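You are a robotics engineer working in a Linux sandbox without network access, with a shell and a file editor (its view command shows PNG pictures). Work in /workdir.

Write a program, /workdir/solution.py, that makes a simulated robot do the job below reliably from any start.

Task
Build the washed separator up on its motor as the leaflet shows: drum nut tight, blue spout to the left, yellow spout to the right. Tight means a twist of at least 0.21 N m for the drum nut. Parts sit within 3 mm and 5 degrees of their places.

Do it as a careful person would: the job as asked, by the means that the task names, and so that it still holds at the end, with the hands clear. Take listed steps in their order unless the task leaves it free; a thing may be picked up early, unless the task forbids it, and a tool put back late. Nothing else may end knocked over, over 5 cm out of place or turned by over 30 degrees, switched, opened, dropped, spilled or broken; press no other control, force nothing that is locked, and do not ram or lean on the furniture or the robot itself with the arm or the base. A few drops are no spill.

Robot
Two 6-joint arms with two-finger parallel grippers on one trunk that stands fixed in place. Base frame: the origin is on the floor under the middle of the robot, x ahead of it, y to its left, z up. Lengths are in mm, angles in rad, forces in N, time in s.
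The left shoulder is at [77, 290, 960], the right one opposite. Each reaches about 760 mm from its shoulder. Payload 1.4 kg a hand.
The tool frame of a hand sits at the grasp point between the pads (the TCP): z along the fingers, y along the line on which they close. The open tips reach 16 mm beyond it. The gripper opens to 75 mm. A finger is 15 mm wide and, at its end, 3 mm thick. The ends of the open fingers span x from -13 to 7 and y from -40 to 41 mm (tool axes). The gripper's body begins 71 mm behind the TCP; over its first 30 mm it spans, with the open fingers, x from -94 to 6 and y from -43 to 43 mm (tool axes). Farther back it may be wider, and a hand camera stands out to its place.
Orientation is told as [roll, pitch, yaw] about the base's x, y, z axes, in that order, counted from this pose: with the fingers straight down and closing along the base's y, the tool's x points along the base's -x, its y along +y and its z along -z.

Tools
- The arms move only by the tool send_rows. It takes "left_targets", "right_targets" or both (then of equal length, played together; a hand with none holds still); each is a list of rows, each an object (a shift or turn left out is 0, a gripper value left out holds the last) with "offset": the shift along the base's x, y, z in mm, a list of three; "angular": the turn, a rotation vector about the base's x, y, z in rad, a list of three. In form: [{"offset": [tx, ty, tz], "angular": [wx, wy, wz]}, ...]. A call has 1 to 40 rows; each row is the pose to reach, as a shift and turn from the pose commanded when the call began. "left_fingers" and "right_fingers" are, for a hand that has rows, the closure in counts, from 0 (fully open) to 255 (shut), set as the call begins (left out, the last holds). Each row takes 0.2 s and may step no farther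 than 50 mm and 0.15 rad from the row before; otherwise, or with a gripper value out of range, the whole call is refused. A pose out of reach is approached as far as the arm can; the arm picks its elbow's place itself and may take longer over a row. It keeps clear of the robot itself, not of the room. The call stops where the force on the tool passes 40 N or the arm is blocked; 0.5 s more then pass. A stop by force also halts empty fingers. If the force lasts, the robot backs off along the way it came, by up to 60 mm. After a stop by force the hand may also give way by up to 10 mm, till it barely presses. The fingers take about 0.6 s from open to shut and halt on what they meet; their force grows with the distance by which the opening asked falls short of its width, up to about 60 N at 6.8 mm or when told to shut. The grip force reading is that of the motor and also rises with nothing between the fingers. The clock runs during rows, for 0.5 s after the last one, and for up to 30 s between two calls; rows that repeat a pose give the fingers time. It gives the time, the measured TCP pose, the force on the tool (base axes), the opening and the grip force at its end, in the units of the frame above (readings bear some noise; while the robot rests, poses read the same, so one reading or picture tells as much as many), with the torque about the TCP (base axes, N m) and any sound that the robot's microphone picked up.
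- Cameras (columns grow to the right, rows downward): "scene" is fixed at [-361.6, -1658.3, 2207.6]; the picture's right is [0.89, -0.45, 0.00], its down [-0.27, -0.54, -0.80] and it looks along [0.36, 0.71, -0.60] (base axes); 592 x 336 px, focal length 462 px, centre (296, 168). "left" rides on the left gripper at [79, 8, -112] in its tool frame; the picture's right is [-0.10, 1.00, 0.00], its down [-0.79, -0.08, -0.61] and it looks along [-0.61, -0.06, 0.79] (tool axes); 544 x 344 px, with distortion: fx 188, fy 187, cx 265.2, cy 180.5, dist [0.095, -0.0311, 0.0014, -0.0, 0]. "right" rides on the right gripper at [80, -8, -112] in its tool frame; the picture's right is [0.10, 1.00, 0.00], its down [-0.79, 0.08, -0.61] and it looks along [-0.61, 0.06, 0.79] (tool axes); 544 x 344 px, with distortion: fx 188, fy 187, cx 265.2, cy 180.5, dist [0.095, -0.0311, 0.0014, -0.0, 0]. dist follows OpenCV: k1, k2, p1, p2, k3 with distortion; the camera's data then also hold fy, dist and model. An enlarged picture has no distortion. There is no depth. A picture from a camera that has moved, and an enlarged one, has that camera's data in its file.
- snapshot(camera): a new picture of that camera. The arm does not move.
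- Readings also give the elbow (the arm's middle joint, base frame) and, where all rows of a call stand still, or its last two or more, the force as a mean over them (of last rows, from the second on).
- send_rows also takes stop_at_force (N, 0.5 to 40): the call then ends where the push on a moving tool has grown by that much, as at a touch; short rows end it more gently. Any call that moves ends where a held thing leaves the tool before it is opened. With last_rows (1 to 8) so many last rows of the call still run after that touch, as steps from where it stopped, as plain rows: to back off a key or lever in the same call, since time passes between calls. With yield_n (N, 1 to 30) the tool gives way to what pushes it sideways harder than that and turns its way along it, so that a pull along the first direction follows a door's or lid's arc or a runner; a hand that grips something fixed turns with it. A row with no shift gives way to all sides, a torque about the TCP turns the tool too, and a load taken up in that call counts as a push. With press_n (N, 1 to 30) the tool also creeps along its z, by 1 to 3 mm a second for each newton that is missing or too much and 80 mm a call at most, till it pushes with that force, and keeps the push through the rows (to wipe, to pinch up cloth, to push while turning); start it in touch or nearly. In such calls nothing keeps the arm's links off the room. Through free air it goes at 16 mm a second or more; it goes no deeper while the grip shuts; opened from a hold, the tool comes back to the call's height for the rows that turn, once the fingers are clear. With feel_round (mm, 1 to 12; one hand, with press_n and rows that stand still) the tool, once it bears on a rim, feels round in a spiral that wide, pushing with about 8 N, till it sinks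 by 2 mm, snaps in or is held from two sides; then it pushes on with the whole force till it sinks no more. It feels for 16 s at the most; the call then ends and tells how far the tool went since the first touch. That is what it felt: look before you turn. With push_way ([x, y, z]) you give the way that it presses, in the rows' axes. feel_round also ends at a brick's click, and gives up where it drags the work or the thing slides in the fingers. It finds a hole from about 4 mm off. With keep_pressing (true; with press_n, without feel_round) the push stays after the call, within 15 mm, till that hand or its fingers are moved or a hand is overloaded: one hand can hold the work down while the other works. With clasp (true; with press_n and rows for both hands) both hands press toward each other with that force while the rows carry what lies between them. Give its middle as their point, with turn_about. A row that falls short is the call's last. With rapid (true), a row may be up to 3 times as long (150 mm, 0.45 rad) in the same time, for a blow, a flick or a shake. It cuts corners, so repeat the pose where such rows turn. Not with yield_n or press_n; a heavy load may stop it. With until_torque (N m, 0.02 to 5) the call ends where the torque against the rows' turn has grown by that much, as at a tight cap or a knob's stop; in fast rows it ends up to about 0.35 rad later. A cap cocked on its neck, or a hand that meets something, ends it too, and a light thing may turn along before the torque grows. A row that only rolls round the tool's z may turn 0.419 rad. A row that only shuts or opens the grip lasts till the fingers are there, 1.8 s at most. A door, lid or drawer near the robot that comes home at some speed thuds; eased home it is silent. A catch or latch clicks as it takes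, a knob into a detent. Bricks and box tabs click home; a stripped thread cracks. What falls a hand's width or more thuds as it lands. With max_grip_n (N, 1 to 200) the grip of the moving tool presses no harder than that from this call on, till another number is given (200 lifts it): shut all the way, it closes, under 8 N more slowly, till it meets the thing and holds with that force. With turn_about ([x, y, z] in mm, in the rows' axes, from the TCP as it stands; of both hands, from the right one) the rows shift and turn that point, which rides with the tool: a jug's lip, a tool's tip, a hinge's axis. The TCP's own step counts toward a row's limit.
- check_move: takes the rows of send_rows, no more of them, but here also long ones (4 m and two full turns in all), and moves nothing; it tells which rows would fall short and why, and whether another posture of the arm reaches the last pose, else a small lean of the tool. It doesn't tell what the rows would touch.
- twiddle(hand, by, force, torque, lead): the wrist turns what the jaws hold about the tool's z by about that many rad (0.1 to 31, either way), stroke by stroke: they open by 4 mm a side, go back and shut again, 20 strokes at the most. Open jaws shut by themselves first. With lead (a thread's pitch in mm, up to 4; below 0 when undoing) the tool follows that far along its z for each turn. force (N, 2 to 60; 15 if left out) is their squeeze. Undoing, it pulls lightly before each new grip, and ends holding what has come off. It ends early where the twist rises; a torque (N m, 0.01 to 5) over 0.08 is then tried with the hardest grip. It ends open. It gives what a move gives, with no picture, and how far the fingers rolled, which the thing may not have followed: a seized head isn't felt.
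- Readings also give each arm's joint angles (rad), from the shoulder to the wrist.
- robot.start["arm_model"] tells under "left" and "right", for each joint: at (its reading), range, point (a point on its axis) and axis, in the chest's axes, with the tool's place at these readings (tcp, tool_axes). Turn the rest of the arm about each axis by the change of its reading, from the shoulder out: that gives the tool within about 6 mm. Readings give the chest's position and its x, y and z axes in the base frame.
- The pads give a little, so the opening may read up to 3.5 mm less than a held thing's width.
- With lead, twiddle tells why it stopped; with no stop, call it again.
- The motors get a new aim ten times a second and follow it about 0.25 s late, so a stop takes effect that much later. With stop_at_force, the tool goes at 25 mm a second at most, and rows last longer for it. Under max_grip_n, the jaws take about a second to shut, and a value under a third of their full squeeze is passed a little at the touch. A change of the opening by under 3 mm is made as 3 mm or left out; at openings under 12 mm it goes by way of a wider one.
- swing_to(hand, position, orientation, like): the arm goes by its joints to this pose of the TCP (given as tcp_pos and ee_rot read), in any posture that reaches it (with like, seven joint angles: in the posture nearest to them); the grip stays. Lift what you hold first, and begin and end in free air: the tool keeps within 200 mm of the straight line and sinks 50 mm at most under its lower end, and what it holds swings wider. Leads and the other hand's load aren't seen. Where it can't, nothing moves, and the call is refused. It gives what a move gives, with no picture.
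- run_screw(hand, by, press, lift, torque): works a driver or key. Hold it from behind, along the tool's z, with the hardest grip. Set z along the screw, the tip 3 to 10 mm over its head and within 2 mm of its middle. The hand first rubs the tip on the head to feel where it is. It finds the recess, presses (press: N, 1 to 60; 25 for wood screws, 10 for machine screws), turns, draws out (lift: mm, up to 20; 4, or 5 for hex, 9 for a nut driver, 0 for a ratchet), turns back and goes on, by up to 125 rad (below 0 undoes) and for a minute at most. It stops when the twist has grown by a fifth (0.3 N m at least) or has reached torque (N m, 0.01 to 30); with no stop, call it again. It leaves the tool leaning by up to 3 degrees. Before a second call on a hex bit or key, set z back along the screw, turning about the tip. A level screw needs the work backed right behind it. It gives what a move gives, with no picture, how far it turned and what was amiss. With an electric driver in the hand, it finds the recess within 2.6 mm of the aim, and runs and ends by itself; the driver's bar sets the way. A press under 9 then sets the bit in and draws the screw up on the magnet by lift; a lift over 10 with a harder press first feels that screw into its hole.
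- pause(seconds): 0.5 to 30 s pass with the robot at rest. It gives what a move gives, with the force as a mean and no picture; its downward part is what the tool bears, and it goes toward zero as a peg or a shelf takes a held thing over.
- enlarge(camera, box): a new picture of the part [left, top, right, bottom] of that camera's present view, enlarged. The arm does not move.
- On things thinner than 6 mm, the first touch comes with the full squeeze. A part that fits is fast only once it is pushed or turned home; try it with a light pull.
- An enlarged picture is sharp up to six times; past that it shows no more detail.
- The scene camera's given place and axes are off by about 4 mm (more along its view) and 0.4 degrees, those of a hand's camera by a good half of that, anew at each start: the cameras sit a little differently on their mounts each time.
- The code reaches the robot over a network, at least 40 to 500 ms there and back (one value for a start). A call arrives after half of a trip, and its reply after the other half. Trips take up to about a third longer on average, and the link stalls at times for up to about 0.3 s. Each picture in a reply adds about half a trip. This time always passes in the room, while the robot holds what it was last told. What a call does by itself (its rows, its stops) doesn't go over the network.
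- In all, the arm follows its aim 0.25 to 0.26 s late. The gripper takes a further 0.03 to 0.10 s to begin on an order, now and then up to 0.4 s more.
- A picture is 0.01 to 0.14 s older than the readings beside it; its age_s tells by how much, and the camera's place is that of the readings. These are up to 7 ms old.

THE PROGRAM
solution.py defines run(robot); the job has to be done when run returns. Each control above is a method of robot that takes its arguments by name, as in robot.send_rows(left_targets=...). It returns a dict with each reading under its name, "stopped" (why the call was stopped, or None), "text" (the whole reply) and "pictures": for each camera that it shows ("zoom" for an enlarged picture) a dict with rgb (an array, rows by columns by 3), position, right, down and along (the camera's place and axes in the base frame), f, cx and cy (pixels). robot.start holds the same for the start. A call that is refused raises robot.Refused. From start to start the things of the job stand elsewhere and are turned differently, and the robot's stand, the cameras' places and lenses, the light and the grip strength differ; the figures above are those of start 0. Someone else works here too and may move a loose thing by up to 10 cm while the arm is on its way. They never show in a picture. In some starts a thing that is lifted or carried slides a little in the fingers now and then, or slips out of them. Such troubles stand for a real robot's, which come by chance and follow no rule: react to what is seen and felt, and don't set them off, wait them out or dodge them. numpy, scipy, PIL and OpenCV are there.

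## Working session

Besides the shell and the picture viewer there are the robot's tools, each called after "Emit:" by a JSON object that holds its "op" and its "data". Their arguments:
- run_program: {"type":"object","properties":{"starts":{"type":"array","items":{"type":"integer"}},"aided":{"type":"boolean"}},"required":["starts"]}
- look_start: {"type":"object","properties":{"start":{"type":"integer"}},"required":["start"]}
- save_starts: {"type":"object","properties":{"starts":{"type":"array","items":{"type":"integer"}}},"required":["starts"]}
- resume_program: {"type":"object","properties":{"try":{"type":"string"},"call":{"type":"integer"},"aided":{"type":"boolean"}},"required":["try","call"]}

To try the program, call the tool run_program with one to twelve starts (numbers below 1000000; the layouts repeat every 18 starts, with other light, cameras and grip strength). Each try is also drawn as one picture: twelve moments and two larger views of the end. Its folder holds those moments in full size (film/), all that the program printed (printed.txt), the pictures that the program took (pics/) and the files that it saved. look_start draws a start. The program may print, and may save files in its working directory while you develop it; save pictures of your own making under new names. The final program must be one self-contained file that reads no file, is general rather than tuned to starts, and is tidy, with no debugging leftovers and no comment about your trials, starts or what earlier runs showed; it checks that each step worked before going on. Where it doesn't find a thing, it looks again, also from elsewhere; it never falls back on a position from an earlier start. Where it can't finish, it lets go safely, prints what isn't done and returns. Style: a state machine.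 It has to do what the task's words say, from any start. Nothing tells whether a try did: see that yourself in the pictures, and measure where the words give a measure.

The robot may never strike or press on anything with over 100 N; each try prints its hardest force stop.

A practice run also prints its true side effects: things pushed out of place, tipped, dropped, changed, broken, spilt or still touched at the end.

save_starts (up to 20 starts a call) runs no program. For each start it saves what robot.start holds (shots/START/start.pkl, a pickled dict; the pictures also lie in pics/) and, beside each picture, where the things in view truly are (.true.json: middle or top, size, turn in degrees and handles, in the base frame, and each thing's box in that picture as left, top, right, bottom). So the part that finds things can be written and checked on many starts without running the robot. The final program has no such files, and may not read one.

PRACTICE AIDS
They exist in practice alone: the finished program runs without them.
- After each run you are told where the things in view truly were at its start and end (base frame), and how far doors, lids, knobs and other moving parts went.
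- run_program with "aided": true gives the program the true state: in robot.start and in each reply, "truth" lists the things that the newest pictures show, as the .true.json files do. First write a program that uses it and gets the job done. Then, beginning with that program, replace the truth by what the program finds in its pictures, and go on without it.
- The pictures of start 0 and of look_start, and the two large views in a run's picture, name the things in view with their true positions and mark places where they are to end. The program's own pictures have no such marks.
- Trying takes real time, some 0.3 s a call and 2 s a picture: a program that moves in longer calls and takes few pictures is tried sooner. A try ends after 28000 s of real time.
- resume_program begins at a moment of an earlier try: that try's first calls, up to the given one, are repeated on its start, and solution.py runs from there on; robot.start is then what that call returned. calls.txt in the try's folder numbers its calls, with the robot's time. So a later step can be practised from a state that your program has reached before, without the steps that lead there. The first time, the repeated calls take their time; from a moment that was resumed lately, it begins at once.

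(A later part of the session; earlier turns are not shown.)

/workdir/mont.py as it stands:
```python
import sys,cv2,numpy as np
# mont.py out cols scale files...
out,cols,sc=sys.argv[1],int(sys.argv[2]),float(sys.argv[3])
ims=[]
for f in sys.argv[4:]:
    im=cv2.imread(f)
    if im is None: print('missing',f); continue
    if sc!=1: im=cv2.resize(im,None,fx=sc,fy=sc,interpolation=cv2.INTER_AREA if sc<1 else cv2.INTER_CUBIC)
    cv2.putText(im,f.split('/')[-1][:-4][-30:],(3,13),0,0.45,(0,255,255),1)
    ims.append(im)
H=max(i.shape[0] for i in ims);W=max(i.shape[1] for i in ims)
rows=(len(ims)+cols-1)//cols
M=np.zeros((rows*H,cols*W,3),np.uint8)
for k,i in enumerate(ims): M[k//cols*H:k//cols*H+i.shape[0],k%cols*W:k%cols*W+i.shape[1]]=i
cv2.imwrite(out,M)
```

View /workdir/v/a.png

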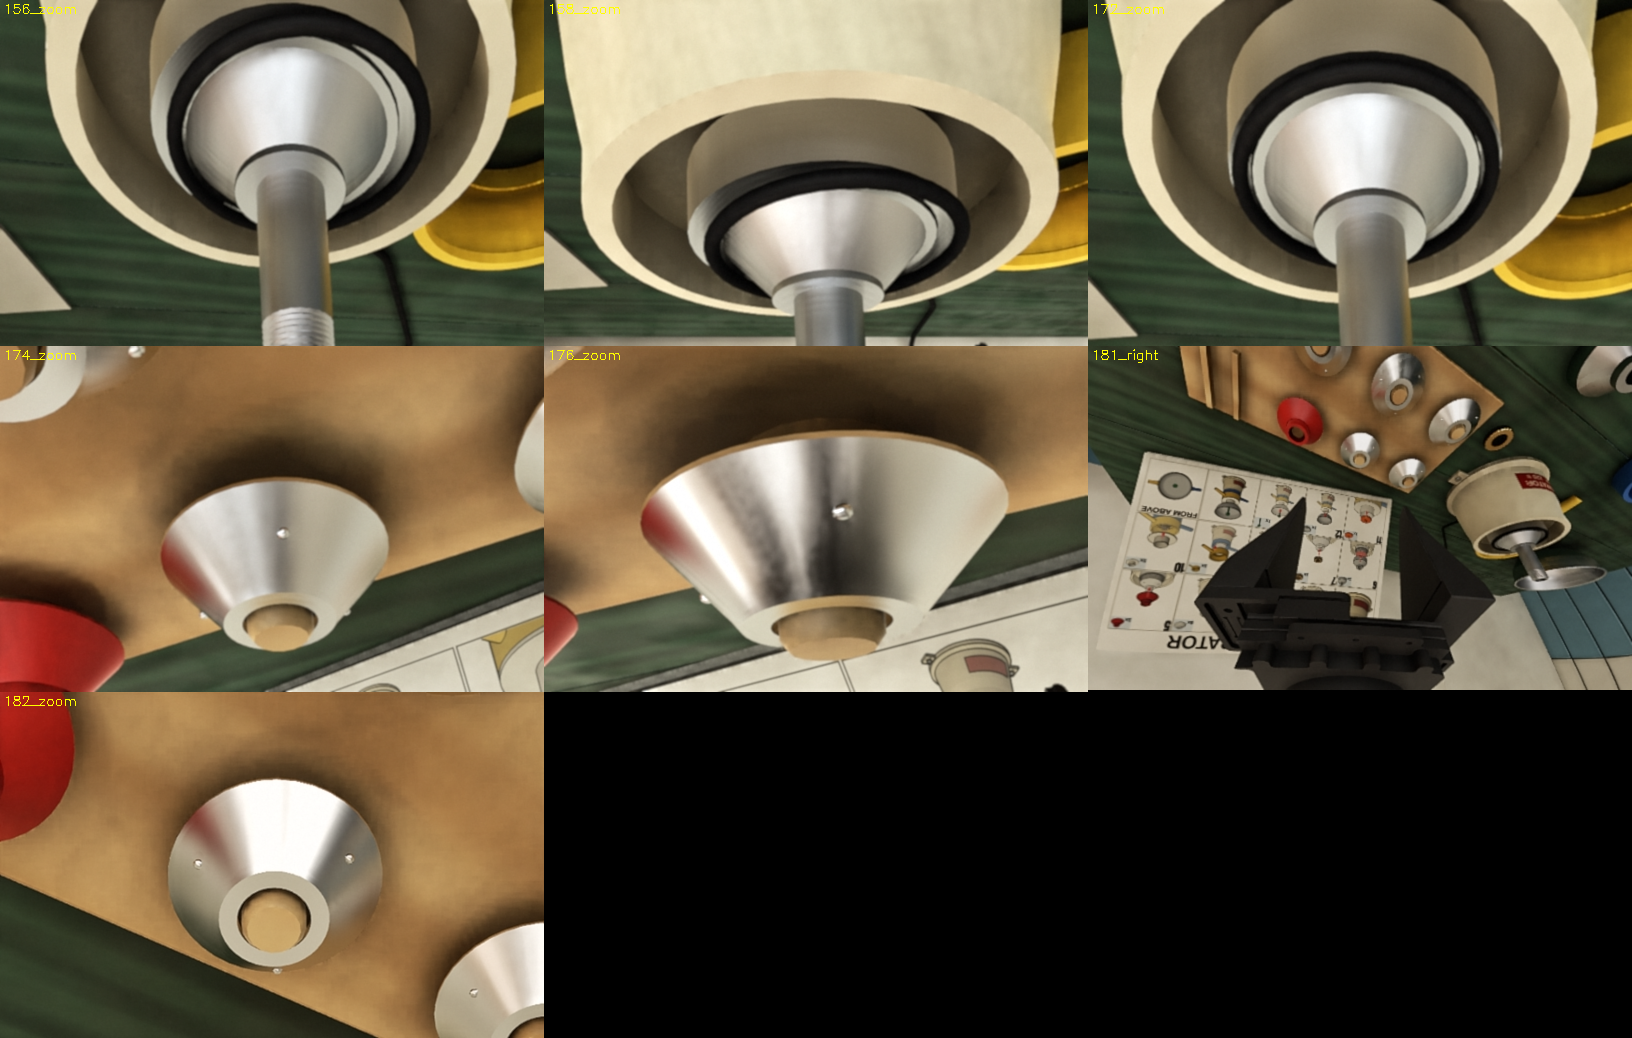

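View /workdir/v/b.png

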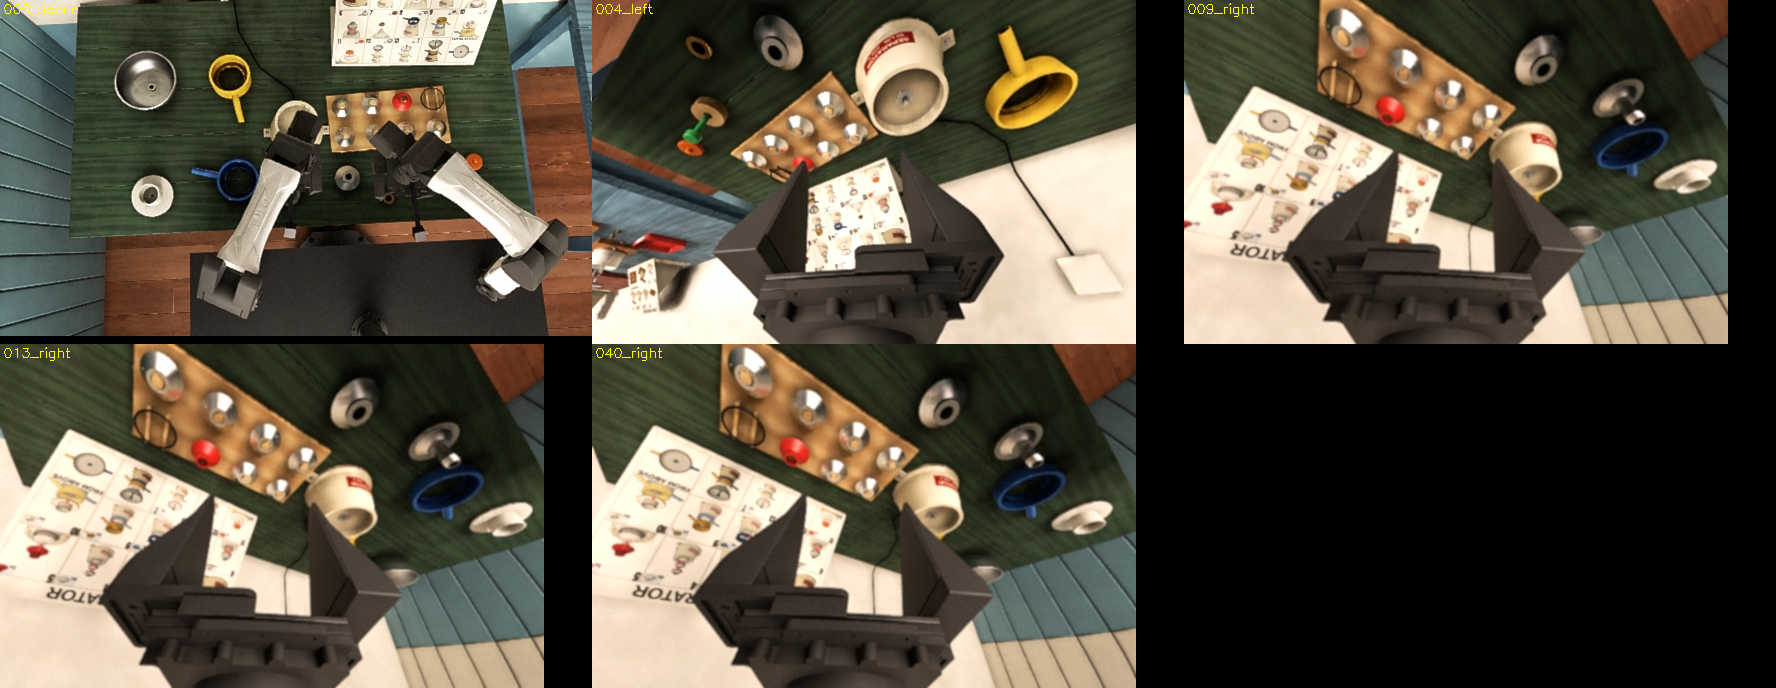

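```bash
cd /workdir && cat src/e_plan.py
```

```text
# ---------------------------------------------------------------- the things on the table, and ways among them

# Spheres that cover the robot: x, y, z in hand axes and radius. A finger's count from its pad.
FINGER_SPHERES = np.array([(-4.5, 1.5, -14, 2), (4, 1.5, -14, 2), (-4.5, 2, -6, 2.5), (9, 2, -6, 2.5),
                           (-3.5, 3, 5, 3.5), (17, 2.5, 5, 3.5), (-2, 5, 18, 5), (24, 4, 18, 5), (2, 9, 35, 9),
                           (34, 7, 35, 8), (6, 13, 54, 13), (44, 10, 54, 12), (20, 12, 72, 14), (76, 10, 70, 12)])
BODY_SPHERES = np.array([(x, y, 86, 20) for x in (12, 45, 78) for y in (-26, 0, 26)]
                        + [(x, y, 78, 8) for x in (2, 30, 58, 86) for y in (-36, 36)]
                        + [(44, 0, z, 33) for z in (115, 145, 175)]
                        + [(x, 0, 127, 13) for x in (0, -25, -50)] + [(-87, 0, 122, 27), (82, 0, 102, 18)])
LINK_RADII = np.array([37, 42, 50, 42, 42, 42, 44, 50])
TIP_SPHERES = 6


def carried(spheres, pos, rot):
    """Spheres (x, y, z, radius) of a frame at these poses."""
    points = pos[..., None, :] + spheres[:, :3] @ inverse(rot)
    return np.concatenate([points, np.broadcast_to(spheres[:, 3:], points.shape[:-1] + (1,))], -1)


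def arm_spheres(arm, q, opening, load=()):
    """Spheres round the arm at these joint readings: the fingers' tips first, the load last."""
    fingers = np.stack([(FINGER_SPHERES + [0, opening / 2, 0, 0]) * [1, side, 1, 1] for side in (1, -1)], 1)
    pos, rot = arm.calibration.hand_pose(arm.name, Posture(q))
    _, _, (_, shoulder, elbow, cuff, wrist, _), axes = chain(q)
    links = np.stack([wrist + 60 * axes[4], (wrist + cuff) / 2, (shoulder + elbow) / 2]
                     + [cuff + t * (elbow - cuff) for t in np.linspace(0, 1, 5)], -2) + arm.foot
    return np.concatenate([carried(np.vstack([fingers.reshape(-1, 4), BODY_SPHERES]), pos, rot),
                           np.concatenate([links, 0 * links[..., :1] + LINK_RADII[:, None]], -1),
                           carried(np.reshape(load, (-1, 4)), pos, rot)], -2)


class Part:
    """One of the things to be built in. Its body is None while its place is not known.
    offset: how far it was seen to lie off the motor's axis when it was put in.
    deeper: how much lower the jaws take it after they have missed it."""

    def __init__(self, kind, seat):
        self.kind, self.seat = kind, seat
        self.body = self.landmark = self.hold = None
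        self.height, self.offset = kind.rest, np.zeros(3)
        self.last_seen = None
        self.placed = False
        self.troubles = self.corrections = self.deeper = 0
        self.shunned = []

    def forget(self, pos):
        self.body, self.landmark, self.last_seen, self.shunned = None, None, pos, []

    def spheres(self, tube=True):
        """Spheres along its outline, in its own frame."""
        shape = self.kind.shape
        corners = cv2.approxPolyDP(shape.profile.astype(np.float32), 2, True)[:, 0]
        rings = [np.c_[r * np.cos(a), r * np.sin(a), z + 0 * a, 1 + 0 * a] for r, z in corners
                 for a in [np.linspace(0, 2 * np.pi, int(r / 3) + 4, endpoint=False)]]
        return np.vstack(rings + ([self.kind.tube.spheres] if tube and self.kind.tube else []))


class Scene:
    """All that is known to stand on the table."""
    PEDESTAL = Shape([(0, -100), (90, -100), (90, 60), (0, 60)])
    PLATE_DROP, PLATE_HALF = 130.0, np.array([112., 425., 30.])
    AMPLE = 35.0
    # Waypoints round either end of a route: so far up, and so far back or to any side.
    LIFTS = ((35, 0), (70, 0), (70, 60), (110, 0), (110, 70), (160, 0), (160, 80), (160, 160), (220, 0), (220, 100),
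             (220, 200), (290, 100), (290, 220))
    DODGES = ((5, 60), (110, 75))
    MOST_LEGS = 400

    def __init__(self, calibration, arms):
        self.calibration, self.arms = calibration, arms
        self.motor = Part(MOTOR, 0)
        self.parts = [Part(kind, kind.seat + DISC_PITCH * (kind is DISC) * LEAFLET[:k].count(DISC))
                      for k, kind in enumerate(LEAFLET)]
        self.supports = []
        self.rails = np.zeros((0, 4))
        self.unknown_height = 125.0

    def bodies(self, but=None):
        return [part.body for part in [self.motor] + self.parts if part.body is not None and part is not but]

    def gaps(self, spheres, other=None, but=None, own=None):
        """How far each sphere is from the things on the table and from the other arm, if that is given."""
        points, reach = spheres[..., :3], spheres[..., 3:] + self.AMPLE
        gap = np.minimum(points[..., 2] - self.calibration.table - self.unknown_height, reach[..., 0])
        plate = np.mean([arm.foot for arm in self.arms.values()], 0) - self.PLATE_DROP * UP
        gap = np.minimum(gap, norm(np.maximum(abs(points - plate) - self.PLATE_HALF, 0)))
        low, high = (points - reach).reshape(-1, 3).min(0), (points + reach).reshape(-1, 3).max(0)
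        pedestals = [Body(self.PEDESTAL, arm.foot) for arm in self.arms.values()]
        for body in self.bodies(but) + self.supports + pedestals:
            middle = body.point((body.shape.top + body.shape.bottom) / 2)
            extent = np.array([body.shape.radius] * 2 + [(body.shape.top - body.shape.bottom) / 2])
            if (middle + extent > low).all() and (middle - extent < high).all():
                near = (abs(points - middle) < extent + reach).all(-1)
                if body is own:
                    near[..., :2 * TIP_SPHERES] = False
                if body in pedestals:
                    near &= spheres[..., 3] < 50
                gap[near] = np.minimum(gap[near], body.shape.distance(body.local(points[near])))
        groups = [self.rails]
        if other is not None:
            groups.append(arm_spheres(other, other.posture.q, other.opening)[2 * TIP_SPHERES:] + [0, 0, 0, 6])
        groups += [carried(part.kind.tube.spheres, part.body.pos, part.body.rot) for part in self.parts
                   if part.kind.tube and part.body is not None and part is not but]
        for group in groups:
            if len(group):
                around = group[:, 3].max() + reach
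                near = ((points > group[:, :3].min(0) - around) & (points < group[:, :3].max(0) + around)).all(-1)
                apart = cdist(points[near], group[:, :3]) - group[:, 3]
                gap[near] = np.minimum(gap[near], apart.min(1))
        return gap - spheres[..., 3]

    def pose_costs(self, arm, pos, rot, opening, but=None, own=None):
        """What speaks against each pose: little room for the joints or round the hand."""
        q = arm.joints(pos, rot)
        room = joint_room(q)
        costs = np.full(room.shape, np.inf)
        k = room > 0.03
        if k.any():
            spheres = arm_spheres(arm, q[k], opening)
            tips = np.arange(spheres.shape[1]) < 2 * TIP_SPHERES
            gap = self.gaps(spheres, None, but, own)
            ease = np.where(tips, gap / 3, (gap - 2) / np.clip(1.3 * spheres[..., 3], 6, 22)).min(1)
            costs[k] = np.where(ease > 0, 2 * np.maximum(0, 1 - ease) ** 2 + 2 * np.maximum(0, 1 - room[k] / 0.3) ** 2,
                                np.inf)
        return costs

    def hand_across(self, grip, foot, way, lifts):
        """The arm and attitude that take hold there with the jaws closing as nearly as may be along this way."""
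        yaws, pitches = (a.ravel() for a in np.meshgrid(Plan.YAWS, np.arange(0, 0.85, 0.07)))
        rot = attitude(yaws, pitches)
        pos, arms = grip.hand_place(foot, rot, 0), list(self.arms.values())
        costs = np.array([np.max([self.pose_costs(arm, pos + lift * UP, rot, grip.opening) for lift in lifts], 0)
                          + 8 * np.cos(yaws - bearing(way)) ** 2 + pitches for arm in arms])
        if not np.isfinite(costs.min()):
            raise Trouble('there is no room for a hand')
        hand, k = np.unravel_index(costs.argmin(), costs.shape)
        return arms[hand], rot[k]

    def room_for(self, part, spheres, pos, rot):
        """The gap to all else of these spheres of a part, were it put on the table like that."""
        kept, self.unknown_height = self.unknown_height, -100.0
        gaps = self.gaps(carried(spheres, pos, rot), None, part).min(-1)
        self.unknown_height = kept
        return gaps

    def free_spots(self, part):
        """Places on the table where the part can be put down, the roomiest and nearest to the motor first."""
        spots = self.area[self.area[:, 0] < self.motor.body.pos[0] - 20]
        spots = np.c_[spots, np.full(len(spots), self.calibration.table)]
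        free = self.room_for(part, part.spheres(tube=False), spots, LEVEL)
        merit = np.where(free > 14, np.minimum(free, 35) - 0.05 * norm(spots - self.motor.body.pos), -np.inf)
        return spots[peaks(spots, merit, 55, 12)]

    def waypoints(self, arm, q):
        """Joint readings for the hand over and round the place that it has at q."""
        pos, rot = self.calibration.hand_pose(arm.name, Posture(q))
        inward = unit((arm.foot - pos) * FLAT)
        shifts = [rise * UP + back * inward for rise, back in self.LIFTS]
        shifts += [rise * UP + aside * way for rise, aside in self.DODGES
                   for way in about(2, np.arange(8) * np.pi / 4) @ inward]
        tilts = turn(np.outer([0, 0.15, 0.3, 0.45], np.cross(UP, inward))) @ rot
        options = arm.joints(pos + np.array(shifts)[:, None], tilts)
        return [row[room > 0.05][0] for row, room in zip(options, joint_room(options)) if room.max() > 0.05]

    def clearances(self, arm, path, opening, part=None):
        """The least gap at each of the joint readings, with the part that is held."""
        load = () if part is None else carried(part.spheres(), *part.hold)
        return self.gaps(arm_spheres(arm, path, opening, load), arm.other).min(-1)

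    def route(self, arm, goal, opening, part=None):
        """A dense joint path to the goal that keeps clear of things, with the part that is held."""
        nodes = np.array([arm.aim(), goal] + self.waypoints(arm, arm.aim()) + self.waypoints(arm, goal))
        at_nodes = self.clearances(arm, nodes, opening, part)
        places = np.stack([chain(nodes)[0], chain(nodes)[2][4]], 1)
        lengths = np.maximum(norm(places[:, None] - places).max(-1), 150 * abs(nodes[:, None] - nodes).max(-1))

        def stretch(i, j):
            return np.linspace(nodes[i], nodes[j], int(max(lengths[i, j] / 9, 3)))

        def wanted(path):
            from_ends = norm(chain(path)[0][:, None] - places[:2, 0])
            return np.minimum(margin, (at_nodes[:2] - 2.5 + 0.012 * margin * from_ends).min(1))

        for margin in (22, 14, 8):
            costs, checked = np.where(at_nodes < wanted(nodes), np.inf, lengths + 25), set()
            while len(checked) < self.MOST_LEGS:
                total, before = dijkstra(costs, indices=0, return_predecessors=True)
                if not np.isfinite(total[1]):
                    break
                way = [1]
                while way[0] != 0:
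                    way.insert(0, before[way[0]])
                legs = list(zip(way, way[1:]))
                for leg in [leg for leg in legs if leg not in checked]:
                    path = stretch(*leg)
                    checked.add(leg)
                    if (self.clearances(arm, path, opening, part) < wanted(path)).any():
                        costs[leg] = np.inf
                        break
                else:
                    return np.vstack([stretch(*leg) for leg in legs])
        raise Trouble('there is no clear way')


class Plan:
    """How a part goes from where it is to a goal: by which arm, held how, turned which way."""
    PITCHES = np.arange(-0.28, 1.1, 0.07)
    YAWS = np.linspace(-np.pi, np.pi, 48, endpoint=False)
    STAND_OFF = (45.0, 6.0)
    HOVER = 12.0

    def __init__(self, scene, part, goal):
        self.scene, self.part = scene, part
        self.sides = np.array([1, -1] if part.kind.grip.offset else [0])
        on_axis = norm((part.body.pos - goal.pos) * FLAT) < 30
        self.lift = goal.pos[2] - part.seat + part.kind.clear + self.HOVER - part.body.pos[2] if on_axis else part.kind.lift
        take = self.costs(part.body, [self.lift], self.STAND_OFF[0], shunned=part.shunned)
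        rise = part.kind.clear + self.HOVER - part.seat - part.kind.drop
        put = self.costs(goal, [0.35 * rise, rise], 15, part.kind.drop)
        best = self.join(take, put)
        self.goal, self.final = goal, True
        if best[0] > 5:
            detour = min(self.detours(take, put), key=lambda way: way[0], default=(np.inf,))
            if detour[0] + 3 < best[0]:
                _, best, self.goal = detour
                self.final = False
        if not np.isfinite(best[0]):
            raise Trouble('no grip on the %s is in reach' % part.kind.name)
        self.cost, hand, side, pitch, take_yaw, put_yaw = best
        self.arm, self.side = scene.arms[HANDS[hand]], self.sides[side]
        self.take_rot, self.put_rot = (part.kind.grip.attitude(self.yaw(body) + self.YAWS[k], self.PITCHES[pitch], self.side)
                                       for body, k in ((part.body, take_yaw), (self.goal, put_yaw)))

    def retreat(self):
        """How far the open hand rises from the part till it is over everything there."""
        kind = self.part.kind
        return max(kind.depth() + 15, self.final * (kind.clear + 10 - self.part.seat - kind.drop - kind.grip.height))

    def yaw(self, body):
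        return bearing(body.rot[:, 0]) if self.part.kind.tube else 0.0

    def costs(self, body, lifts, above, drop=0.0, bare=False, shunned=()):
        """The costs of having the hand on the part there, by hand, side, pitch and yaw from the part's."""
        scene, part, grip = self.scene, self.part, self.part.kind.grip
        yaws = self.yaw(body) + self.YAWS
        rot = grip.attitude(yaws, self.PITCHES[:, None], self.sides[:, None, None])
        pos = grip.hand_place(body.pos, rot, self.sides[:, None, None, None]) + drop * UP
        kept, part.body = part.body, None if bare else body
        table = []
        for arm in scene.arms.values():
            aside = wrap(yaws - bearing(body.pos - arm.foot))
            worst = np.zeros(pos.shape[:-1])
            costs = worst + np.where(abs(aside) < 1.7, 0.4 * aside ** 2 + 1.2 * abs(self.PITCHES[:, None]), np.inf)
            for failed in [failed for by, failed in shunned if by is arm]:
                costs += 3 * np.maximum(0, 1 - norm(norm(rot - failed)) / 0.8)
            stations = [(pos + lift * UP, grip.width, part) for lift in lifts]
            stations += [(pos + lift * UP, grip.opening, None) for lift in (0, part.kind.depth() + above)]
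            for place, opening, but in stations:
                k = np.isfinite(costs + worst)
                if k.any():
                    worst[k] = np.maximum(worst[k], scene.pose_costs(arm, place[k], rot[k], opening, but, part.body))
            table.append(costs + worst)
        part.body = kept
        return np.array(table)

    def join(self, take, put):
        """The cheapest pairing: cost, hand, side, pitch, and the yaws for taking and putting."""
        if self.part.kind.tube:
            total = take + put
            k = np.unravel_index(total.argmin(), total.shape)
            return total[k], *k, k[-1]
        total = take.min(-1) + put.min(-1)
        k = np.unravel_index(total.argmin(), total.shape)
        return total[k], *k, take[k].argmin(), put[k].argmin()

    def detours(self, take, put):
        """Ways by a free spot of the table, where the part changes hands or is gripped anew."""
        scene, part = self.scene, self.part
        for spot in scene.free_spots(part):
            there = self.costs(Body(part.kind.shape, spot), [40], self.STAND_OFF[0], bare=True)
            for n in range(0, len(self.YAWS), 2) if part.kind.tube else [0]:
                rot = about(2, n * 2 * np.pi / len(self.YAWS))
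                if not part.kind.tube or scene.room_for(part, part.kind.tube.spheres, spot, rot) > 14:
                    turned = np.roll(there, -n, -1)
                    first = self.join(take, turned)
                    yield first[0] + 1.3 * self.join(turned, put)[0], first, Body(part.kind.shape, spot, rot)


class Strokes:
    """The drum spins freely: where one hand holds its cover, and the arc in which the other turns the nut."""
    STEP = 0.07
    APART = 10.0
    OVER = 28.0
    WAY_IN = np.array([(0, 0, 0), (0, 0, 22), (-25, 0, 50)])

    def __init__(self, scene, cover, nut):
        self.scene, self.cover, self.nut = scene, cover, nut
        self.drum, self.seat = cover.body.pos, cover.body.point(COVER.shape.top)
        arms = list(scene.arms.values())
        best = max((way for pair in (arms, arms[::-1]) for way in self.ways(*pair)), key=lambda way: way[0], default=None)
        if best is None:
            raise Trouble('there is no room to hold the drum and turn the nut')
        self.merit, self.holder, self.turner, self.hold_yaw, self.hold_pitch, self.pitch, self.start, self.end = best

    def holder_pose(self, stage, yaw=None, pitch=None):
        yaw, pitch = (self.hold_yaw, self.hold_pitch) if yaw is None else (yaw, pitch)
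        rot = attitude(yaw, pitch)
        return DRUM_GRIP.hand_place(self.drum, rot, 0) + about(2, yaw) @ self.WAY_IN[stage], rot

    def turner_pose(self, yaw, lift=0.0):
        rot = attitude(yaw, self.pitch)
        return TURNING_GRIP.hand_place(self.seat + lift * UP, rot, 0), rot

    def looking_yaw(self, lift):
        """The first yaw of the arc at which the turning hand's camera looks well past the holding hand."""
        yaws = np.linspace(self.start, self.end, 12)
        pos, rot = self.turner_pose(yaws, lift)
        eyes = pos + rot @ self.scene.calibration.mount(self.turner.name)[0]
        sight = np.linspace(eyes, self.seat, 12)[:9].reshape(-1, 3)
        holder = arm_spheres(self.holder, self.holder.posture.q, DRUM_GRIP.width)
        gaps = (cdist(sight, holder[:, :3]) - holder[:, 3]).min(1).reshape(-1, len(yaws)).min(0)
        return yaws[np.minimum(gaps, 20).argmax()]

    def ways(self, holder, turner):
        scene, foot = self.scene, self.seat
        hold_yaws, hold_pitches = (a.ravel() for a in np.meshgrid(
            bearing(foot - holder.foot) + np.arange(-1.2, 1.21, 0.12), np.arange(0.7, 1.5, 0.08)))
        poses = [self.holder_pose(stage, hold_yaws, hold_pitches) for stage in range(len(self.WAY_IN))]
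        hold_costs = np.max([scene.pose_costs(holder, *pose, Arm.WIDEST, self.cover) for pose in poses], 0)
        yaws = bearing(foot - turner.foot) + np.arange(1.6, -1.61, -self.STEP)
        pitches = np.arange(0.14, 0.8, 0.07)
        rot = attitude(yaws[None], pitches[:, None])
        pos = TURNING_GRIP.hand_place(foot, rot, 0)
        free = np.all([scene.pose_costs(turner, pos + rise * UP, rot, NUT.grip.opening, self.nut) < 1.7
                       for rise in (3, 32)], 0)
        if not free.any():
            return
        own = arm_spheres(turner, turner.joints(pos[free], rot[free]), NUT.grip.opening)
        for k in np.flatnonzero(hold_costs < 1.7):
            other = arm_spheres(holder, holder.joints(poses[0][0][k], poses[0][1][k]), DRUM_GRIP.width)
            apart = (cdist(own[..., :3].reshape(-1, 3), other[:, :3]) - other[:, 3]).min(1).reshape(len(own), -1)
            clear = free.copy()
            clear[free] = (apart - own[..., 3]).min(1) > self.APART
            for pitch, row in zip(pitches, clear):
                for first, last in np.flatnonzero(np.diff(np.r_[0, row, 0])).reshape(-1, 2):
                    arc = min(yaws[first] - yaws[last - 1], 2.0)
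                    if arc > 0.4:
                        yield (np.log(arc) - 0.35 * hold_costs[k] - 0.5 * pitch, holder, turner, hold_yaws[k],
                               hold_pitches[k], pitch, yaws[first], yaws[first] - arc)
```

```bash
cd /workdir && ls runs/040_start125/pics/*.png | xargs -n1 basename | tr '\n' ' ' | cut -c1-1500; echo; python3 mont.py v/a.png 8 0.42 $(ls runs/040_start125/pics/*.png | sed -n 15,78p); ls *.py | tr '\n' ' '
```

```text
000_left.png 000_right.png 000_scene.png 004_left.png 005_zoom.png 009_right.png 010_zoom.png 013_right.png 014_zoom.png 017_zoom.png 019_zoom.png 022_zoom.png 024_zoom.png 028_zoom.png 031_zoom.png 033_zoom.png 036_zoom.png 040_right.png 041_zoom.png 042_zoom.png 043_zoom.png 044_zoom.png 045_zoom.png 046_zoom.png 048_zoom.png 049_zoom.png 050_zoom.png 051_zoom.png 052_zoom.png 053_zoom.png 054_zoom.png 055_zoom.png 058_right.png 059_zoom.png 060_zoom.png 061_zoom.png 063_zoom.png 064_zoom.png 068_left.png 069_zoom.png 070_zoom.png 072_zoom.png 073_zoom.png 074_zoom.png 076_left.png 078_zoom.png 079_zoom.png 083_right.png 084_zoom.png 087_right.png 090_left.png 093_left.png 094_zoom.png 098_right.png 101_right.png 103_right.png 107_left.png 110_left.png 112_left.png 115_zoom.png 117_zoom.png 124_zoom.png 135_zoom.png 138_right.png 141_right.png 144_left.png 145_zoom.png 148_left.png 149_zoom.png 152_right.png 155_right.png 158_left.png 160_left.png 164_right.png 166_right.png 169_right.png 172_left.png 174_left.png 177_left.png 180_right.png 182_right.png 186_left.png 188_left.png 191_right.png 194_right.png 197_left.png 199_left.png 203_right.png 205_right.png 206_zoom.png 208_right.png 212_left.png 214_left.png 216_left.png 220_right.png 222_right.png 225_left.png 227_left.png 231_right.png 233_right.png 236_left.png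 238_left.png 242_right.png 244_right.png 245_zoom.png 247_right.png 250_left.png 253_left.png 255_left.png 258_right.png 260_right.png 264_left.png 266_left.p

al.py al2.py ax.py ax2.py bias.py body.py build.py bw.py bw2.py bw3.py cal1.py cal2.py cal3.py dev.py dev_solution.py ds.py e34.py e34b.py e34c.py e35.py e35b.py e36.py e36b.py e40.py e41.py ed.py f1.py f2.py fd.py final.py final_035.py final_038.py final_040.py fl.py fl2.py geom.py gm.py h1.py kin.py lib.py m1.py m2.py m3.py meas.py mk2.py mock.py mont.py mt.py mt2.py o1.py p1.py p2.py p3.py p4.py pk.py pk2.py pl.py q1.py r1.py rd.py rs.py rt.py se.py solution.py st.py t1.py t2.py t3.py t4.py t40.py t41.py t42.py t5.py t6.py t7.py t8.py t9.py tb.py tu.py vis.py 
```

View /workdir/v/a.png

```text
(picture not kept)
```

```bash
cd /workdir && cat src/b_vis.py; grep -n "RING\b\|DISC\b\|BOARD\|SUPPORTS\|PEG" src/ba_parts.py
```

```text
# ---------------------------------------------------------------- round parts and how they look

# Hue and its tolerance in degrees, then the ranges of saturation and of brightness.
COLOURS = {'red': (3, 11, 0.6, 1, 0.1, 1), 'orange': (23, 12, 0.52, 1, 0.2, 1), 'yellow': (45, 14, 0.56, 1, 0.15, 1),
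           'green': (128, 25, 0.45, 1, 0.08, 1), 'blue': (215, 18, 0.48, 1, 0.07, 1),
           'brass': (38, 16, 0.3, 0.9, 0.18, 1), 'pale': (0, 180, 0, 0.42, 0.25, 1), 'black': (0, 180, 0, 1, 0, 0.24)}


class Shape:
    """A solid of revolution standing on z = 0.

    profile: its (r, z) outline. rims: circles that show as edges, (r, z, side, weight), where
    side 1 means brighter inside the circle and -1 outside; a fifth number is the radius of a bead
    along the circle, whose outer (or, below 0, inner) contour shows. flanks: (r, z, r, z, weight) cones
    whose contour shows. patches: (r, z) circles that have the part's colour. rough: how far its
    true edges stray from these.
    """
    CELL = 0.25
    BORDER = 45

    def __init__(self, profile, colour=None, rims=(), flanks=(), patches=(), rough=0.2):
        self.colour, self.rough = colour, rough
        self.profile = np.array(profile, float)
        self.rims = np.array([(*rim, 0)[:5] for rim in rims], float)
        self.flanks = np.array(flanks, float).reshape(-1, 5)
        self.patches = np.array(patches, float).reshape(-1, 2)
        self.radius, self.top = self.profile.max(0)
        self.bottom = self.profile[:, 1].min()
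        self.corner = np.array([0, self.bottom - self.BORDER])
        size = (np.array([self.radius, self.top]) + self.BORDER - self.corner) / self.CELL
        air = np.ones(size[::-1].astype(int), np.uint8)
        cv2.fillPoly(air, [np.rint((self.profile - self.corner) / self.CELL).astype(np.int32)], 0)
        self.distances = cv2.distanceTransform(air, cv2.DIST_L2, 5) * self.CELL

    def distance(self, points):
        """How far the points are from the solid: 0 inside it."""
        row = np.rint((points[..., 2] - self.corner[1]) / self.CELL).astype(int)
        col = np.rint(np.hypot(points[..., 0], points[..., 1]) / self.CELL).astype(int)
        rows, cols = self.distances.shape
        i, j = np.clip(row, 0, rows - 1), np.minimum(col, cols - 1)
        return self.distances[i, j] + self.CELL * np.maximum(abs(row - i), col - j)

    def hides(self, points, eye):
        """Which points this solid hides from the eye (both in its own frame)."""
        ray = unit(eye - points)
        a = norm(ray[:, :2]) ** 2 + 1e-9
        b = (points[:, :2] * ray[:, :2]).sum(1)
        root = np.sqrt(np.maximum(b * b - a * (norm(points[:, :2]) ** 2 - self.radius ** 2), 0))
        rise = np.where(abs(ray[:, 2]) < 1e-6, 1e-6, ray[:, 2])
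        slab = (np.array([[self.bottom], [self.top]]) - points[:, 2]) / rise
        near = np.maximum(np.maximum((-b - root) / a, slab.min(0)), 1.5)
        far = np.minimum(np.minimum((root - b) / a, slab.max(0)), norm(eye - points))
        hidden = np.zeros(len(points), bool)
        k = far > near
        if not k.any():
            return hidden
        depth = near[k, None] + (far - near)[k, None] * np.linspace(0, 1, 70)
        hidden[k] = (self.distance(points[k, None] + depth[..., None] * ray[k, None]) == 0).any(1)
        return hidden

    def edges(self, eye, gap):
        """Points of the edges that the eye sees: rows of point, tangent, side and weight (more for near ones)."""
        rows = []
        for r, z, side, weight, bead in self.rims:
            a = np.linspace(0, 2 * np.pi, int(np.clip(2 * np.pi * r / gap, 12, 170)), endpoint=False)
            c, s, one = np.cos(a), np.sin(a), np.ones(len(a))
            points, tangents = np.c_[r * c, r * s, z * one], np.c_[-s, c, 0 * one]
            points += bead * unit(np.cross(tangents, eye - points))
            rows.append(np.c_[points, tangents, side * one, weight * one])
        for r1, z1, r2, z2, weight in self.flanks:
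            k = (r1 + (r2 - r1) * (eye[2] - z1) / (z2 - z1)) / (norm(eye[:2]) + 1e-6)
            for a in bearing(eye) + np.arccos(k) * np.array([1, -1]) if abs(k) < 0.9 else ():
                low, high = apply(about(2, a), [[r1, 0, z1], [r2, 0, z2]])
                t = np.linspace(0.1, 0.9, int(np.clip(norm(high - low) / gap, 2, 50)))[:, None]
                rows.append(np.c_[low + t * (high - low), unit(high - low) + 0 * t, 0 * t, weight + 0 * t])
        rows = np.vstack(rows)
        level = abs(rows[:, 5:6]) < 1e-6
        lifted = rows[:, :3] + np.where(level, 0, 0.6) * unit(rows[:, :3] * FLAT)
        distances = norm(eye - rows[:, :3])
        rows[:, 7] *= np.median(distances) / distances
        return rows[~self.hides(lifted, eye)]

    def skin(self, eye):
        """Points of the coloured patches that the eye sees."""
        a = np.linspace(0, 2 * np.pi, 14, endpoint=False)
        points = np.vstack([np.c_[r * np.cos(a), r * np.sin(a), z + 0 * a] for r, z in self.patches])
        return points[~self.hides(points, eye)]


class Body:
    """A shape at a place."""

    def __init__(self, shape, pos, rot=LEVEL):
        self.shape, self.pos, self.rot = shape, np.array(pos, float), rot

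    def local(self, points):
        return (points - self.pos) @ self.rot

    def point(self, height):
        return self.pos + height * self.rot[:, 2]

    def hides(self, points, eye):
        return self.shape.hides(self.local(points), self.local(eye))


class Stack:
    """Upright bodies on one axis, as one shape that stands where the first does."""

    def __init__(self, bodies):
        self.bodies = [Body(body.shape, body.pos - bodies[0].pos) for body in bodies]
        self.colour, self.skin, self.rough = bodies[0].shape.colour, bodies[0].shape.skin, 0.6

    def edges(self, eye, gap):
        rows = []
        for body in self.bodies:
            own = body.shape.edges(body.local(eye), gap)
            own[:, :3] += body.pos
            for other in self.bodies:
                own = own if other is body else own[~other.hides(own[:, :3], eye)]
            rows.append(own)
        return np.vstack(rows)


def mirrored(points, gap):
    return [(np.array(points, float) + [0, gap / 2, 0]) * [1, side, 1] for side in (1, -1)]


# Convex pieces of a finger (from its pad outward) and of the gripper's body, in hand axes.
FINGER_TIP = [(-7, 0, -16), (-7, 3, -16), (6, 0, -16), (6, 2, -16), (13.5, 0, -6), (26, 0, 12),
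              (26, 3, 12), (-7, 6.5, 12), (-7, 0, 12)]
FINGER_ROOT = [(26, 0, 12), (26, 3, 12), (-7, 6.5, 12), (-7, 0, 12), (-7, 23.5, 47), (-7, 25, 68),
               (-7, 0, 68), (60, 0, 64), (60, 16, 64)]
PALM = [(x, y, z) for x in (-6, 70) for y in (-44, 44) for z in (64, 100)]
FINGER_POINT = np.array([-6., 1.7, -15.5])


class View:
    """A picture with its camera's place."""

    def __init__(self, picture, eye=None, axes=None):
        self.rgb = np.asarray(picture['rgb'])
        self.image = cv2.GaussianBlur(self.rgb.astype(np.float32), (0, 0), 0.7)
        self.size = np.array(self.rgb.shape[1::-1])
        self.focal = np.array([picture['f'], picture.get('fy', picture['f'])], float)
        self.centre = np.array([picture['cx'], picture['cy']]) - 0.5
        self.distortion = picture.get('dist')
        self.eye, self.axes = camera_place(picture) if eye is None else (eye, axes)
        self.hidden = np.zeros(self.rgb.shape[:2], np.uint8)
        self.hidden[[0, 1, -2, -1]] = self.hidden[:, [0, 1, -2, -1]] = 1
        self.maps = {}

    def project(self, points):
        c = (points - self.eye) @ self.axes
        n = c[..., :2] / np.maximum(c[..., 2:], 1.0)
        if self.distortion is not None:
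            k1, k2, p1, p2 = self.distortion[:4]
            x, y = n[..., 0], n[..., 1]
            r = np.minimum(x * x + y * y, 3.2)
            gain = 1 + k1 * r + k2 * r * r
            n = np.stack([x * gain + 2 * p1 * x * y + p2 * (r + 2 * x * x),
                          y * gain + p1 * (r + 2 * y * y) + 2 * p2 * x * y], -1)
        return n * self.focal + self.centre

    def pixel_size(self, point):
        return max((point - self.eye) @ self.axes[:, 2], 40.0) / self.focal[0]

    def at(self, image, pixels):
        """The image's values at the nearest pixels."""
        p = np.clip(pixels + 0.5, 0, self.size - 1).astype(int)
        return image[p[..., 1], p[..., 0]]

    def sees(self, points):
        return self.at(self.hidden, self.project(points)) == 0

    def hide(self, solids, margin):
        """Marks what the convex solids cover, with a margin in pixels."""
        mask = np.zeros_like(self.hidden)
        for points in solids:
            pixels = np.rint(np.clip(self.project(points), -4000, 4000)).astype(np.int32)
            cv2.fillConvexPoly(mask, cv2.convexHull(pixels), 1)
        self.hidden |= cv2.dilate(mask, np.ones((2 * margin + 1,) * 2, np.uint8))

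    def coloured(self, colour):
        if colour not in self.maps:
            hue, tolerance, *ranges = COLOURS[colour]
            h, s, v = cv2.split(cv2.cvtColor(self.image / 255, cv2.COLOR_RGB2HSV))
            self.maps[colour] = ((abs((h - hue + 180) % 360 - 180) <= tolerance) & (self.hidden == 0)
                                 & (s >= ranges[0]) & (s <= ranges[1]) & (v >= ranges[2]) & (v <= ranges[3]))
        return self.maps[colour]

    def coloured_like(self, body):
        """What has the body's colour and nearly the hue that it shows in this picture: without and with
        what glare has washed out."""
        mask = self.coloured(body.shape.colour)
        hue, saturation, brightness = cv2.split(cv2.cvtColor(self.image / 255, cv2.COLOR_RGB2HSV))
        pixels = self.project(body.pos + body.shape.skin(body.local(self.eye)) @ body.rot.T)
        own = self.at(hue, pixels)[self.at(mask, pixels)]
        if len(own) < 5:
            return [mask]
        low, high = np.percentile(own, (25, 75))
        plain = mask & (hue > low - 6) & (hue < high + 8)
        return [plain, plain | (brightness > 0.85) & (saturation > 0.15) & (hue > low - 1) & (hue < high + 16)]

    def colour_share(self, colour, points):
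        """The share of the shown points (last axis) that have the colour."""
        pixels = self.project(points)
        shown = (self.at(self.hidden, pixels) == 0).sum(-1)
        return self.at(self.coloured(colour), pixels).sum(-1) / np.maximum(shown, 0.4 * points.shape[-2] + 0.1)

    def edge_share(self, points, tangents, weights, blur):
        """How well lines through the points (last axis) lie on the picture's edges, 0 to 1."""
        pixels = self.project(points)
        angle = 2 * bearing(self.project(points + 0.1 * tangents) - pixels)
        field = self.at(self.edge_map(blur), pixels)
        shown = (self.at(self.hidden, pixels) == 0) @ weights
        return (-(field[..., 0] * np.cos(angle) + field[..., 1] * np.sin(angle)) @ weights
                / np.maximum(shown, 0.6 * weights.sum() + 1e-6))

    def edge_map(self, blur):
        """Edge strength times the cosine and sine of twice the edge's angle."""
        if blur not in self.maps:
            gx, gy = (cv2.Sobel(self.image, cv2.CV_32F, *d) / 4 for d in ((1, 0), (0, 1)))
            xx, xy, yy = (gx * gx).sum(2), (gx * gy).sum(2), (gy * gy).sum(2)
            strength = np.sqrt(xx + yy) / (self.image.mean(2) + 30)
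            gain = strength / (strength + 0.25) / (xx + yy + 1e-3) * (self.hidden == 0)
            self.maps[blur] = cv2.GaussianBlur(np.dstack([(xx - yy) * gain, 2 * xy * gain]), (0, 0), blur)
        return self.maps[blur]

    def nearest_edges(self, pixels, normals, sides, spread):
        """How far along each normal the likeliest edge lies, and how clear it is (0 to 1)."""
        t = np.arange(-int(2.5 * spread) - 2, int(2.5 * spread) + 2.1, 0.5)
        line = pixels[:, None] + t[:, None] * normals[:, None]
        along = 1.5 * normals[:, None, ::-1] * [1, -1]
        colours = sum(cv2.remap(self.image, (line + k * along).astype(np.float32), None, cv2.INTER_LINEAR,
                                borderMode=cv2.BORDER_REPLICATE) for k in (-1, 0, 1)) / 3
        step = colours[:, 4:] - colours[:, :-4]
        size = norm(step)
        contrast = (size / (colours[:, 2:-2].mean(2) + 30))[:, 1:-1]
        trust = np.where(step.sum(2)[:, 1:-1] * sides[:, None] > 0, 0.3, 1.0)
        peak = (size[:, 1:-1] >= size[:, :-2]) & (size[:, 1:-1] > size[:, 2:]) & (contrast > 0.06)
        merit = peak * trust * contrast / (contrast + 0.25) * np.exp(-0.5 * (t[3:-3] / spread) ** 2)
        n, k = np.arange(len(pixels)), merit.argmax(1)
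        a, b, c = size[n, k], size[n, k + 1], size[n, k + 2]
        offset = t[k + 3] + 0.25 * (a - c) / np.minimum(a - 2 * b + c, -1e-6)
        return offset, peak[n, k] * trust[n, k] * contrast[n, k] / (contrast[n, k] + 0.12)


def camera_place(picture):
    axes = np.array([picture['right'], picture['down'], picture['along']], float).T
    return np.array(picture['position'], float), Rotation.from_matrix(axes).as_matrix()


def visible_edges(view, body, others, gap):
    """The body's edge rows (own frame) that no other body hides, a gap of pixels apart."""
    rows = body.shape.edges(body.local(view.eye), gap * view.pixel_size(body.pos))
    for other in others:
        rows = rows[~other.hides(body.pos + rows[:, :3] @ body.rot.T, view.eye)]
    return rows


def pixels_and_normals(view, body, rows):
    points = body.pos + rows[:, :3] @ body.rot.T
    pixels = view.project(points)
    tangents = unit(view.project(points + 0.1 * rows[:, 3:6] @ body.rot.T) - pixels)
    return points, pixels, tangents[:, ::-1] * [-1, 1]


class Fit(Body):
    """A body drawn onto the edges of a picture, starting from a guess.

    leeway: how far the guess may be off, in x, y, z and in lean. support and colour: the shares
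    of its edges and of its skin that the picture bears out.
    The measurement and its covariance are those of the picture alone.
    """

    def __init__(self, view, guess, leeway, others=(), spread=4.0, shift=(0, 0, 0)):
        super().__init__(guess.shape, guess.pos + shift, guess.rot)
        prior = np.diag(1 / np.r_[leeway, leeway[3]] ** 2)
        moved = np.r_[shift, 0., 0.]
        self.support = self.count = self.colour = 0.0
        self.measured, self.covariance = guess, np.diag([1e4, 1e4, 1e4, 1, 1])
        blur = max(1.0, self.shape.rough / view.pixel_size(self.pos))
        for k, width in enumerate(np.geomspace(max(spread, blur), blur, 7)):
            if k % 3 == 0:
                rows = visible_edges(view, self, others, 4)
            points, pixels, normals = pixels_and_normals(view, self, rows)
            weight = rows[:, 7] * (view.at(view.hidden, pixels) == 0)
            if weight.sum() < 8:
                return
            outward = view.project(points + 0.1 * unit(rows[:, :3] * FLAT) @ self.rot.T) - pixels
            offset, clear = view.nearest_edges(
                pixels, normals, rows[:, 6] * np.sign((outward * normals).sum(1)), width)
            motions = [*np.eye(3), *(np.cross(axis, points - self.pos) for axis in np.eye(3)[:2])]
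            slope = np.stack([((view.project(points + 1e-3 * m) - pixels) * normals).sum(1) / 1e-3
                              for m in motions], 1)
            step = np.zeros(5)
            for _ in range(4):
                pull = weight * clear / (1 + ((offset - slope @ step) / (0.6 * width)) ** 2) / width ** 2
                information = slope.T @ (slope * pull[:, None])
                step = np.linalg.solve(information + prior, slope.T @ (pull * offset) - prior @ moved)
            moved += step
            self.pos, self.rot = self.pos + step[:3], turn(np.r_[step[3:], 0]) @ self.rot
        miss = offset - slope @ step
        self.count = weight.sum()
        self.support = (weight * (clear > 0.25) * (abs(miss) < blur)).sum() / self.count
        skin = self.pos + self.shape.skin(self.local(view.eye)) @ self.rot.T
        for other in others:
            skin = skin[~other.hides(skin, view.eye)]
        self.colour = view.colour_share(self.shape.colour, skin)
        self.covariance = np.linalg.inv(information + np.diag(1 / np.array([40, 40, 40, .2, .2]) ** 2))
        free = self.covariance @ (slope.T @ (pull * miss))
        self.measured = Body(self.shape, self.pos + free[:3], turn(np.r_[free[3:], 0]) @ self.rot)


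def grid(reach, step):
    """Shifts that fill the box of the given half sides."""
    axes = [np.arange(-int(r / s), int(r / s) + 1) * s for r, s in zip(reach, np.broadcast_to(step, 3))]
    return np.stack(np.meshgrid(*axes), -1).reshape(-1, 3)


def peaks(places, scores, apart, count):
    """The indices of the best places that lie apart from each other."""
    chosen, scores = [], scores.copy()
    while len(chosen) < count and np.isfinite(scores).any():
        chosen.append(scores.argmax())
        scores[norm(places - places[chosen[-1]]) < apart] = -np.inf
    return chosen


def match(view, guess, leeway, others=()):
    """Seeks the body round the guess and fits it; the best of a few beginnings wins."""
    leeway = np.array(leeway, float)
    pixel = view.pixel_size(guess.pos)
    along = unit(guess.pos - view.eye)
    across = unit(np.cross(along, view.axes[:, 1]))
    frame = np.array([across, np.cross(along, across)])
    reach = 2.5 * norm(frame * leeway[:3])
    step = max(1.5 * pixel, reach.max() / 14)
    shifts = grid([*reach, 0], step)[:, :2] @ frame
    slack = 1 / norm(along / leeway[:3])
    shifts -= np.outer((shifts / leeway[:3] ** 2) @ along * slack ** 2, along)
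    depths = grid([0, 0, 2.5 * slack], 0.035 * norm(guess.pos - view.eye))[:, 2]
    shifts = (shifts + depths[:, None, None] * along).reshape(-1, 3)
    rows = visible_edges(view, guess, others, 4)
    rows = rows[::len(rows) // 140 + 1]
    scores = view.edge_share(guess.pos + shifts[:, None] + rows[:, :3] @ guess.rot.T, rows[:, 3:6] @ guess.rot.T,
                             rows[:, 7], round(step / pixel / 2 + 0.5))
    scores *= np.exp(-0.03 * norm(shifts / leeway[:3]) ** 2)
    fits = [Fit(view, guess, leeway, others, max(3.0, 1.2 * step / pixel), shifts[k])
            for k in peaks(shifts, scores, 2.5 * step, 4) if scores[k] >= 0.65 * scores.max()]
    return max(fits or [Fit(view, guess, leeway, others)], key=lambda fit: fit.support)


def match_held(view, guess, pivot):
    """Fits a part in the hand. Where it has slid in the pads or swung about them, it is sought
    among random moves, which are drawn ever closer round the best so far."""
    fits = [match(view, guess, (2.5, 2.5, 2.5, 0.06))]
    if fits[0].support < 0.8:
        rows = visible_edges(view, guess, (), 4)
        rows = rows[::len(rows) // 100 + 1]
        points, tangents = guess.pos - pivot + rows[:, :3] @ guess.rot.T, rows[:, 3:6] @ guess.rot.T
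        spread, moves, random = np.repeat([5, 0.1], 3), np.zeros((1, 6)), np.random.default_rng(0)
        for scale, count in ((1, 40), (0.4, 20), (0.16, 6)):
            moves = (moves[:, None] + scale * spread * random.normal(size=(len(moves), 6000 // len(moves), 6))).reshape(-1, 6)
            turns = inverse(turn(moves[:, 3:]))
            blur = round(2 * scale / view.pixel_size(guess.pos) + 0.7)
            scores = view.edge_share(pivot + moves[:, None, :3] + points @ turns, tangents @ turns, rows[:, 7], blur)
            moves = moves[peaks(moves / spread, scores * np.exp(-0.015 * norm(moves / spread) ** 2), 0.8, count)]
        fits += [Fit(view, Body(guess.shape, pivot + move[:3] + turn(move[3:]) @ (guess.pos - pivot),
                                turn(move[3:]) @ guess.rot), (3, 3, 3, 0.06), (), 5) for move in moves]
    sight = unit(guess.pos - view.eye)
    fit = max(fits, key=lambda fit: fit.support + 0.08 * (fit is fits[0]) - 0.025 * abs((fit.pos - fits[0].pos) @ sight))
    fit.rot = swing(guess.rot[:, 2], fit.rot[:, 2]) @ guess.rot
    return fit


def seek(view, shape, places, count):
    """The likeliest of the places for an upright body of this shape, each with its score."""
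    places = places[view.sees(places + shape.top / 2 * UP)]
    ray = view.eye - places
    bands = np.rint(np.arctan2(ray[:, 2], norm(ray * FLAT)) / 0.2)
    scores = np.zeros(len(places))
    for band in np.unique(bands):
        k = np.flatnonzero(bands == band)
        distance = np.median(norm(ray[k]))
        eye = distance * np.array([np.cos(0.2 * band), 0, np.sin(0.2 * band)])
        facing = inverse(about(2, bearing(ray[k])))
        share = view.colour_share(shape.colour, places[k, None] + shape.skin(eye) @ facing)
        k, facing, share = k[share > 0.4], facing[share > 0.4], share[share > 0.4]
        rows = shape.edges(eye, 3 * distance / view.focal[0])
        rows = rows[::len(rows) // 90 + 1]
        scores[k] = share * view.edge_share(places[k, None] + rows[:, :3] @ facing, rows[:, 3:6] @ facing,
                                            rows[:, 7], 1)
    return [(scores[k], places[k]) for k in peaks(places, scores, 0.9 * shape.radius, count) if scores[k] > 0.06]
89:RING = Kind('rubber ring', Shape(
93:DISC = Kind('cone disc', Shape(
145:LEAFLET = [BASE, RING] + 6 * [DISC] + [DIVIDER, COVER, NUT, SKIM_SPOUT, CREAM_SPOUT, CHAMBER, FLOAT, BOWL, PLUG]
148:PEG = Shape([(0, -20), (58, -20), (58, -11), (13, -11), (9, 19.5), (0, 19.5)])
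149:BOARD = Shape([(0, -20), (58, -20), (58, -11), (0, -11)])
151:BOARD_TOP = 9.0
152:SUPPORTS = {DISC: PEG, DIVIDER: PEG, RING: BOARD, PLUG: STAND}
172:    line = RING.shape.rims[0, 0] * radial + (RING.seat + 2.7) * UP
175:        if body.shape is not RING.shape:
```

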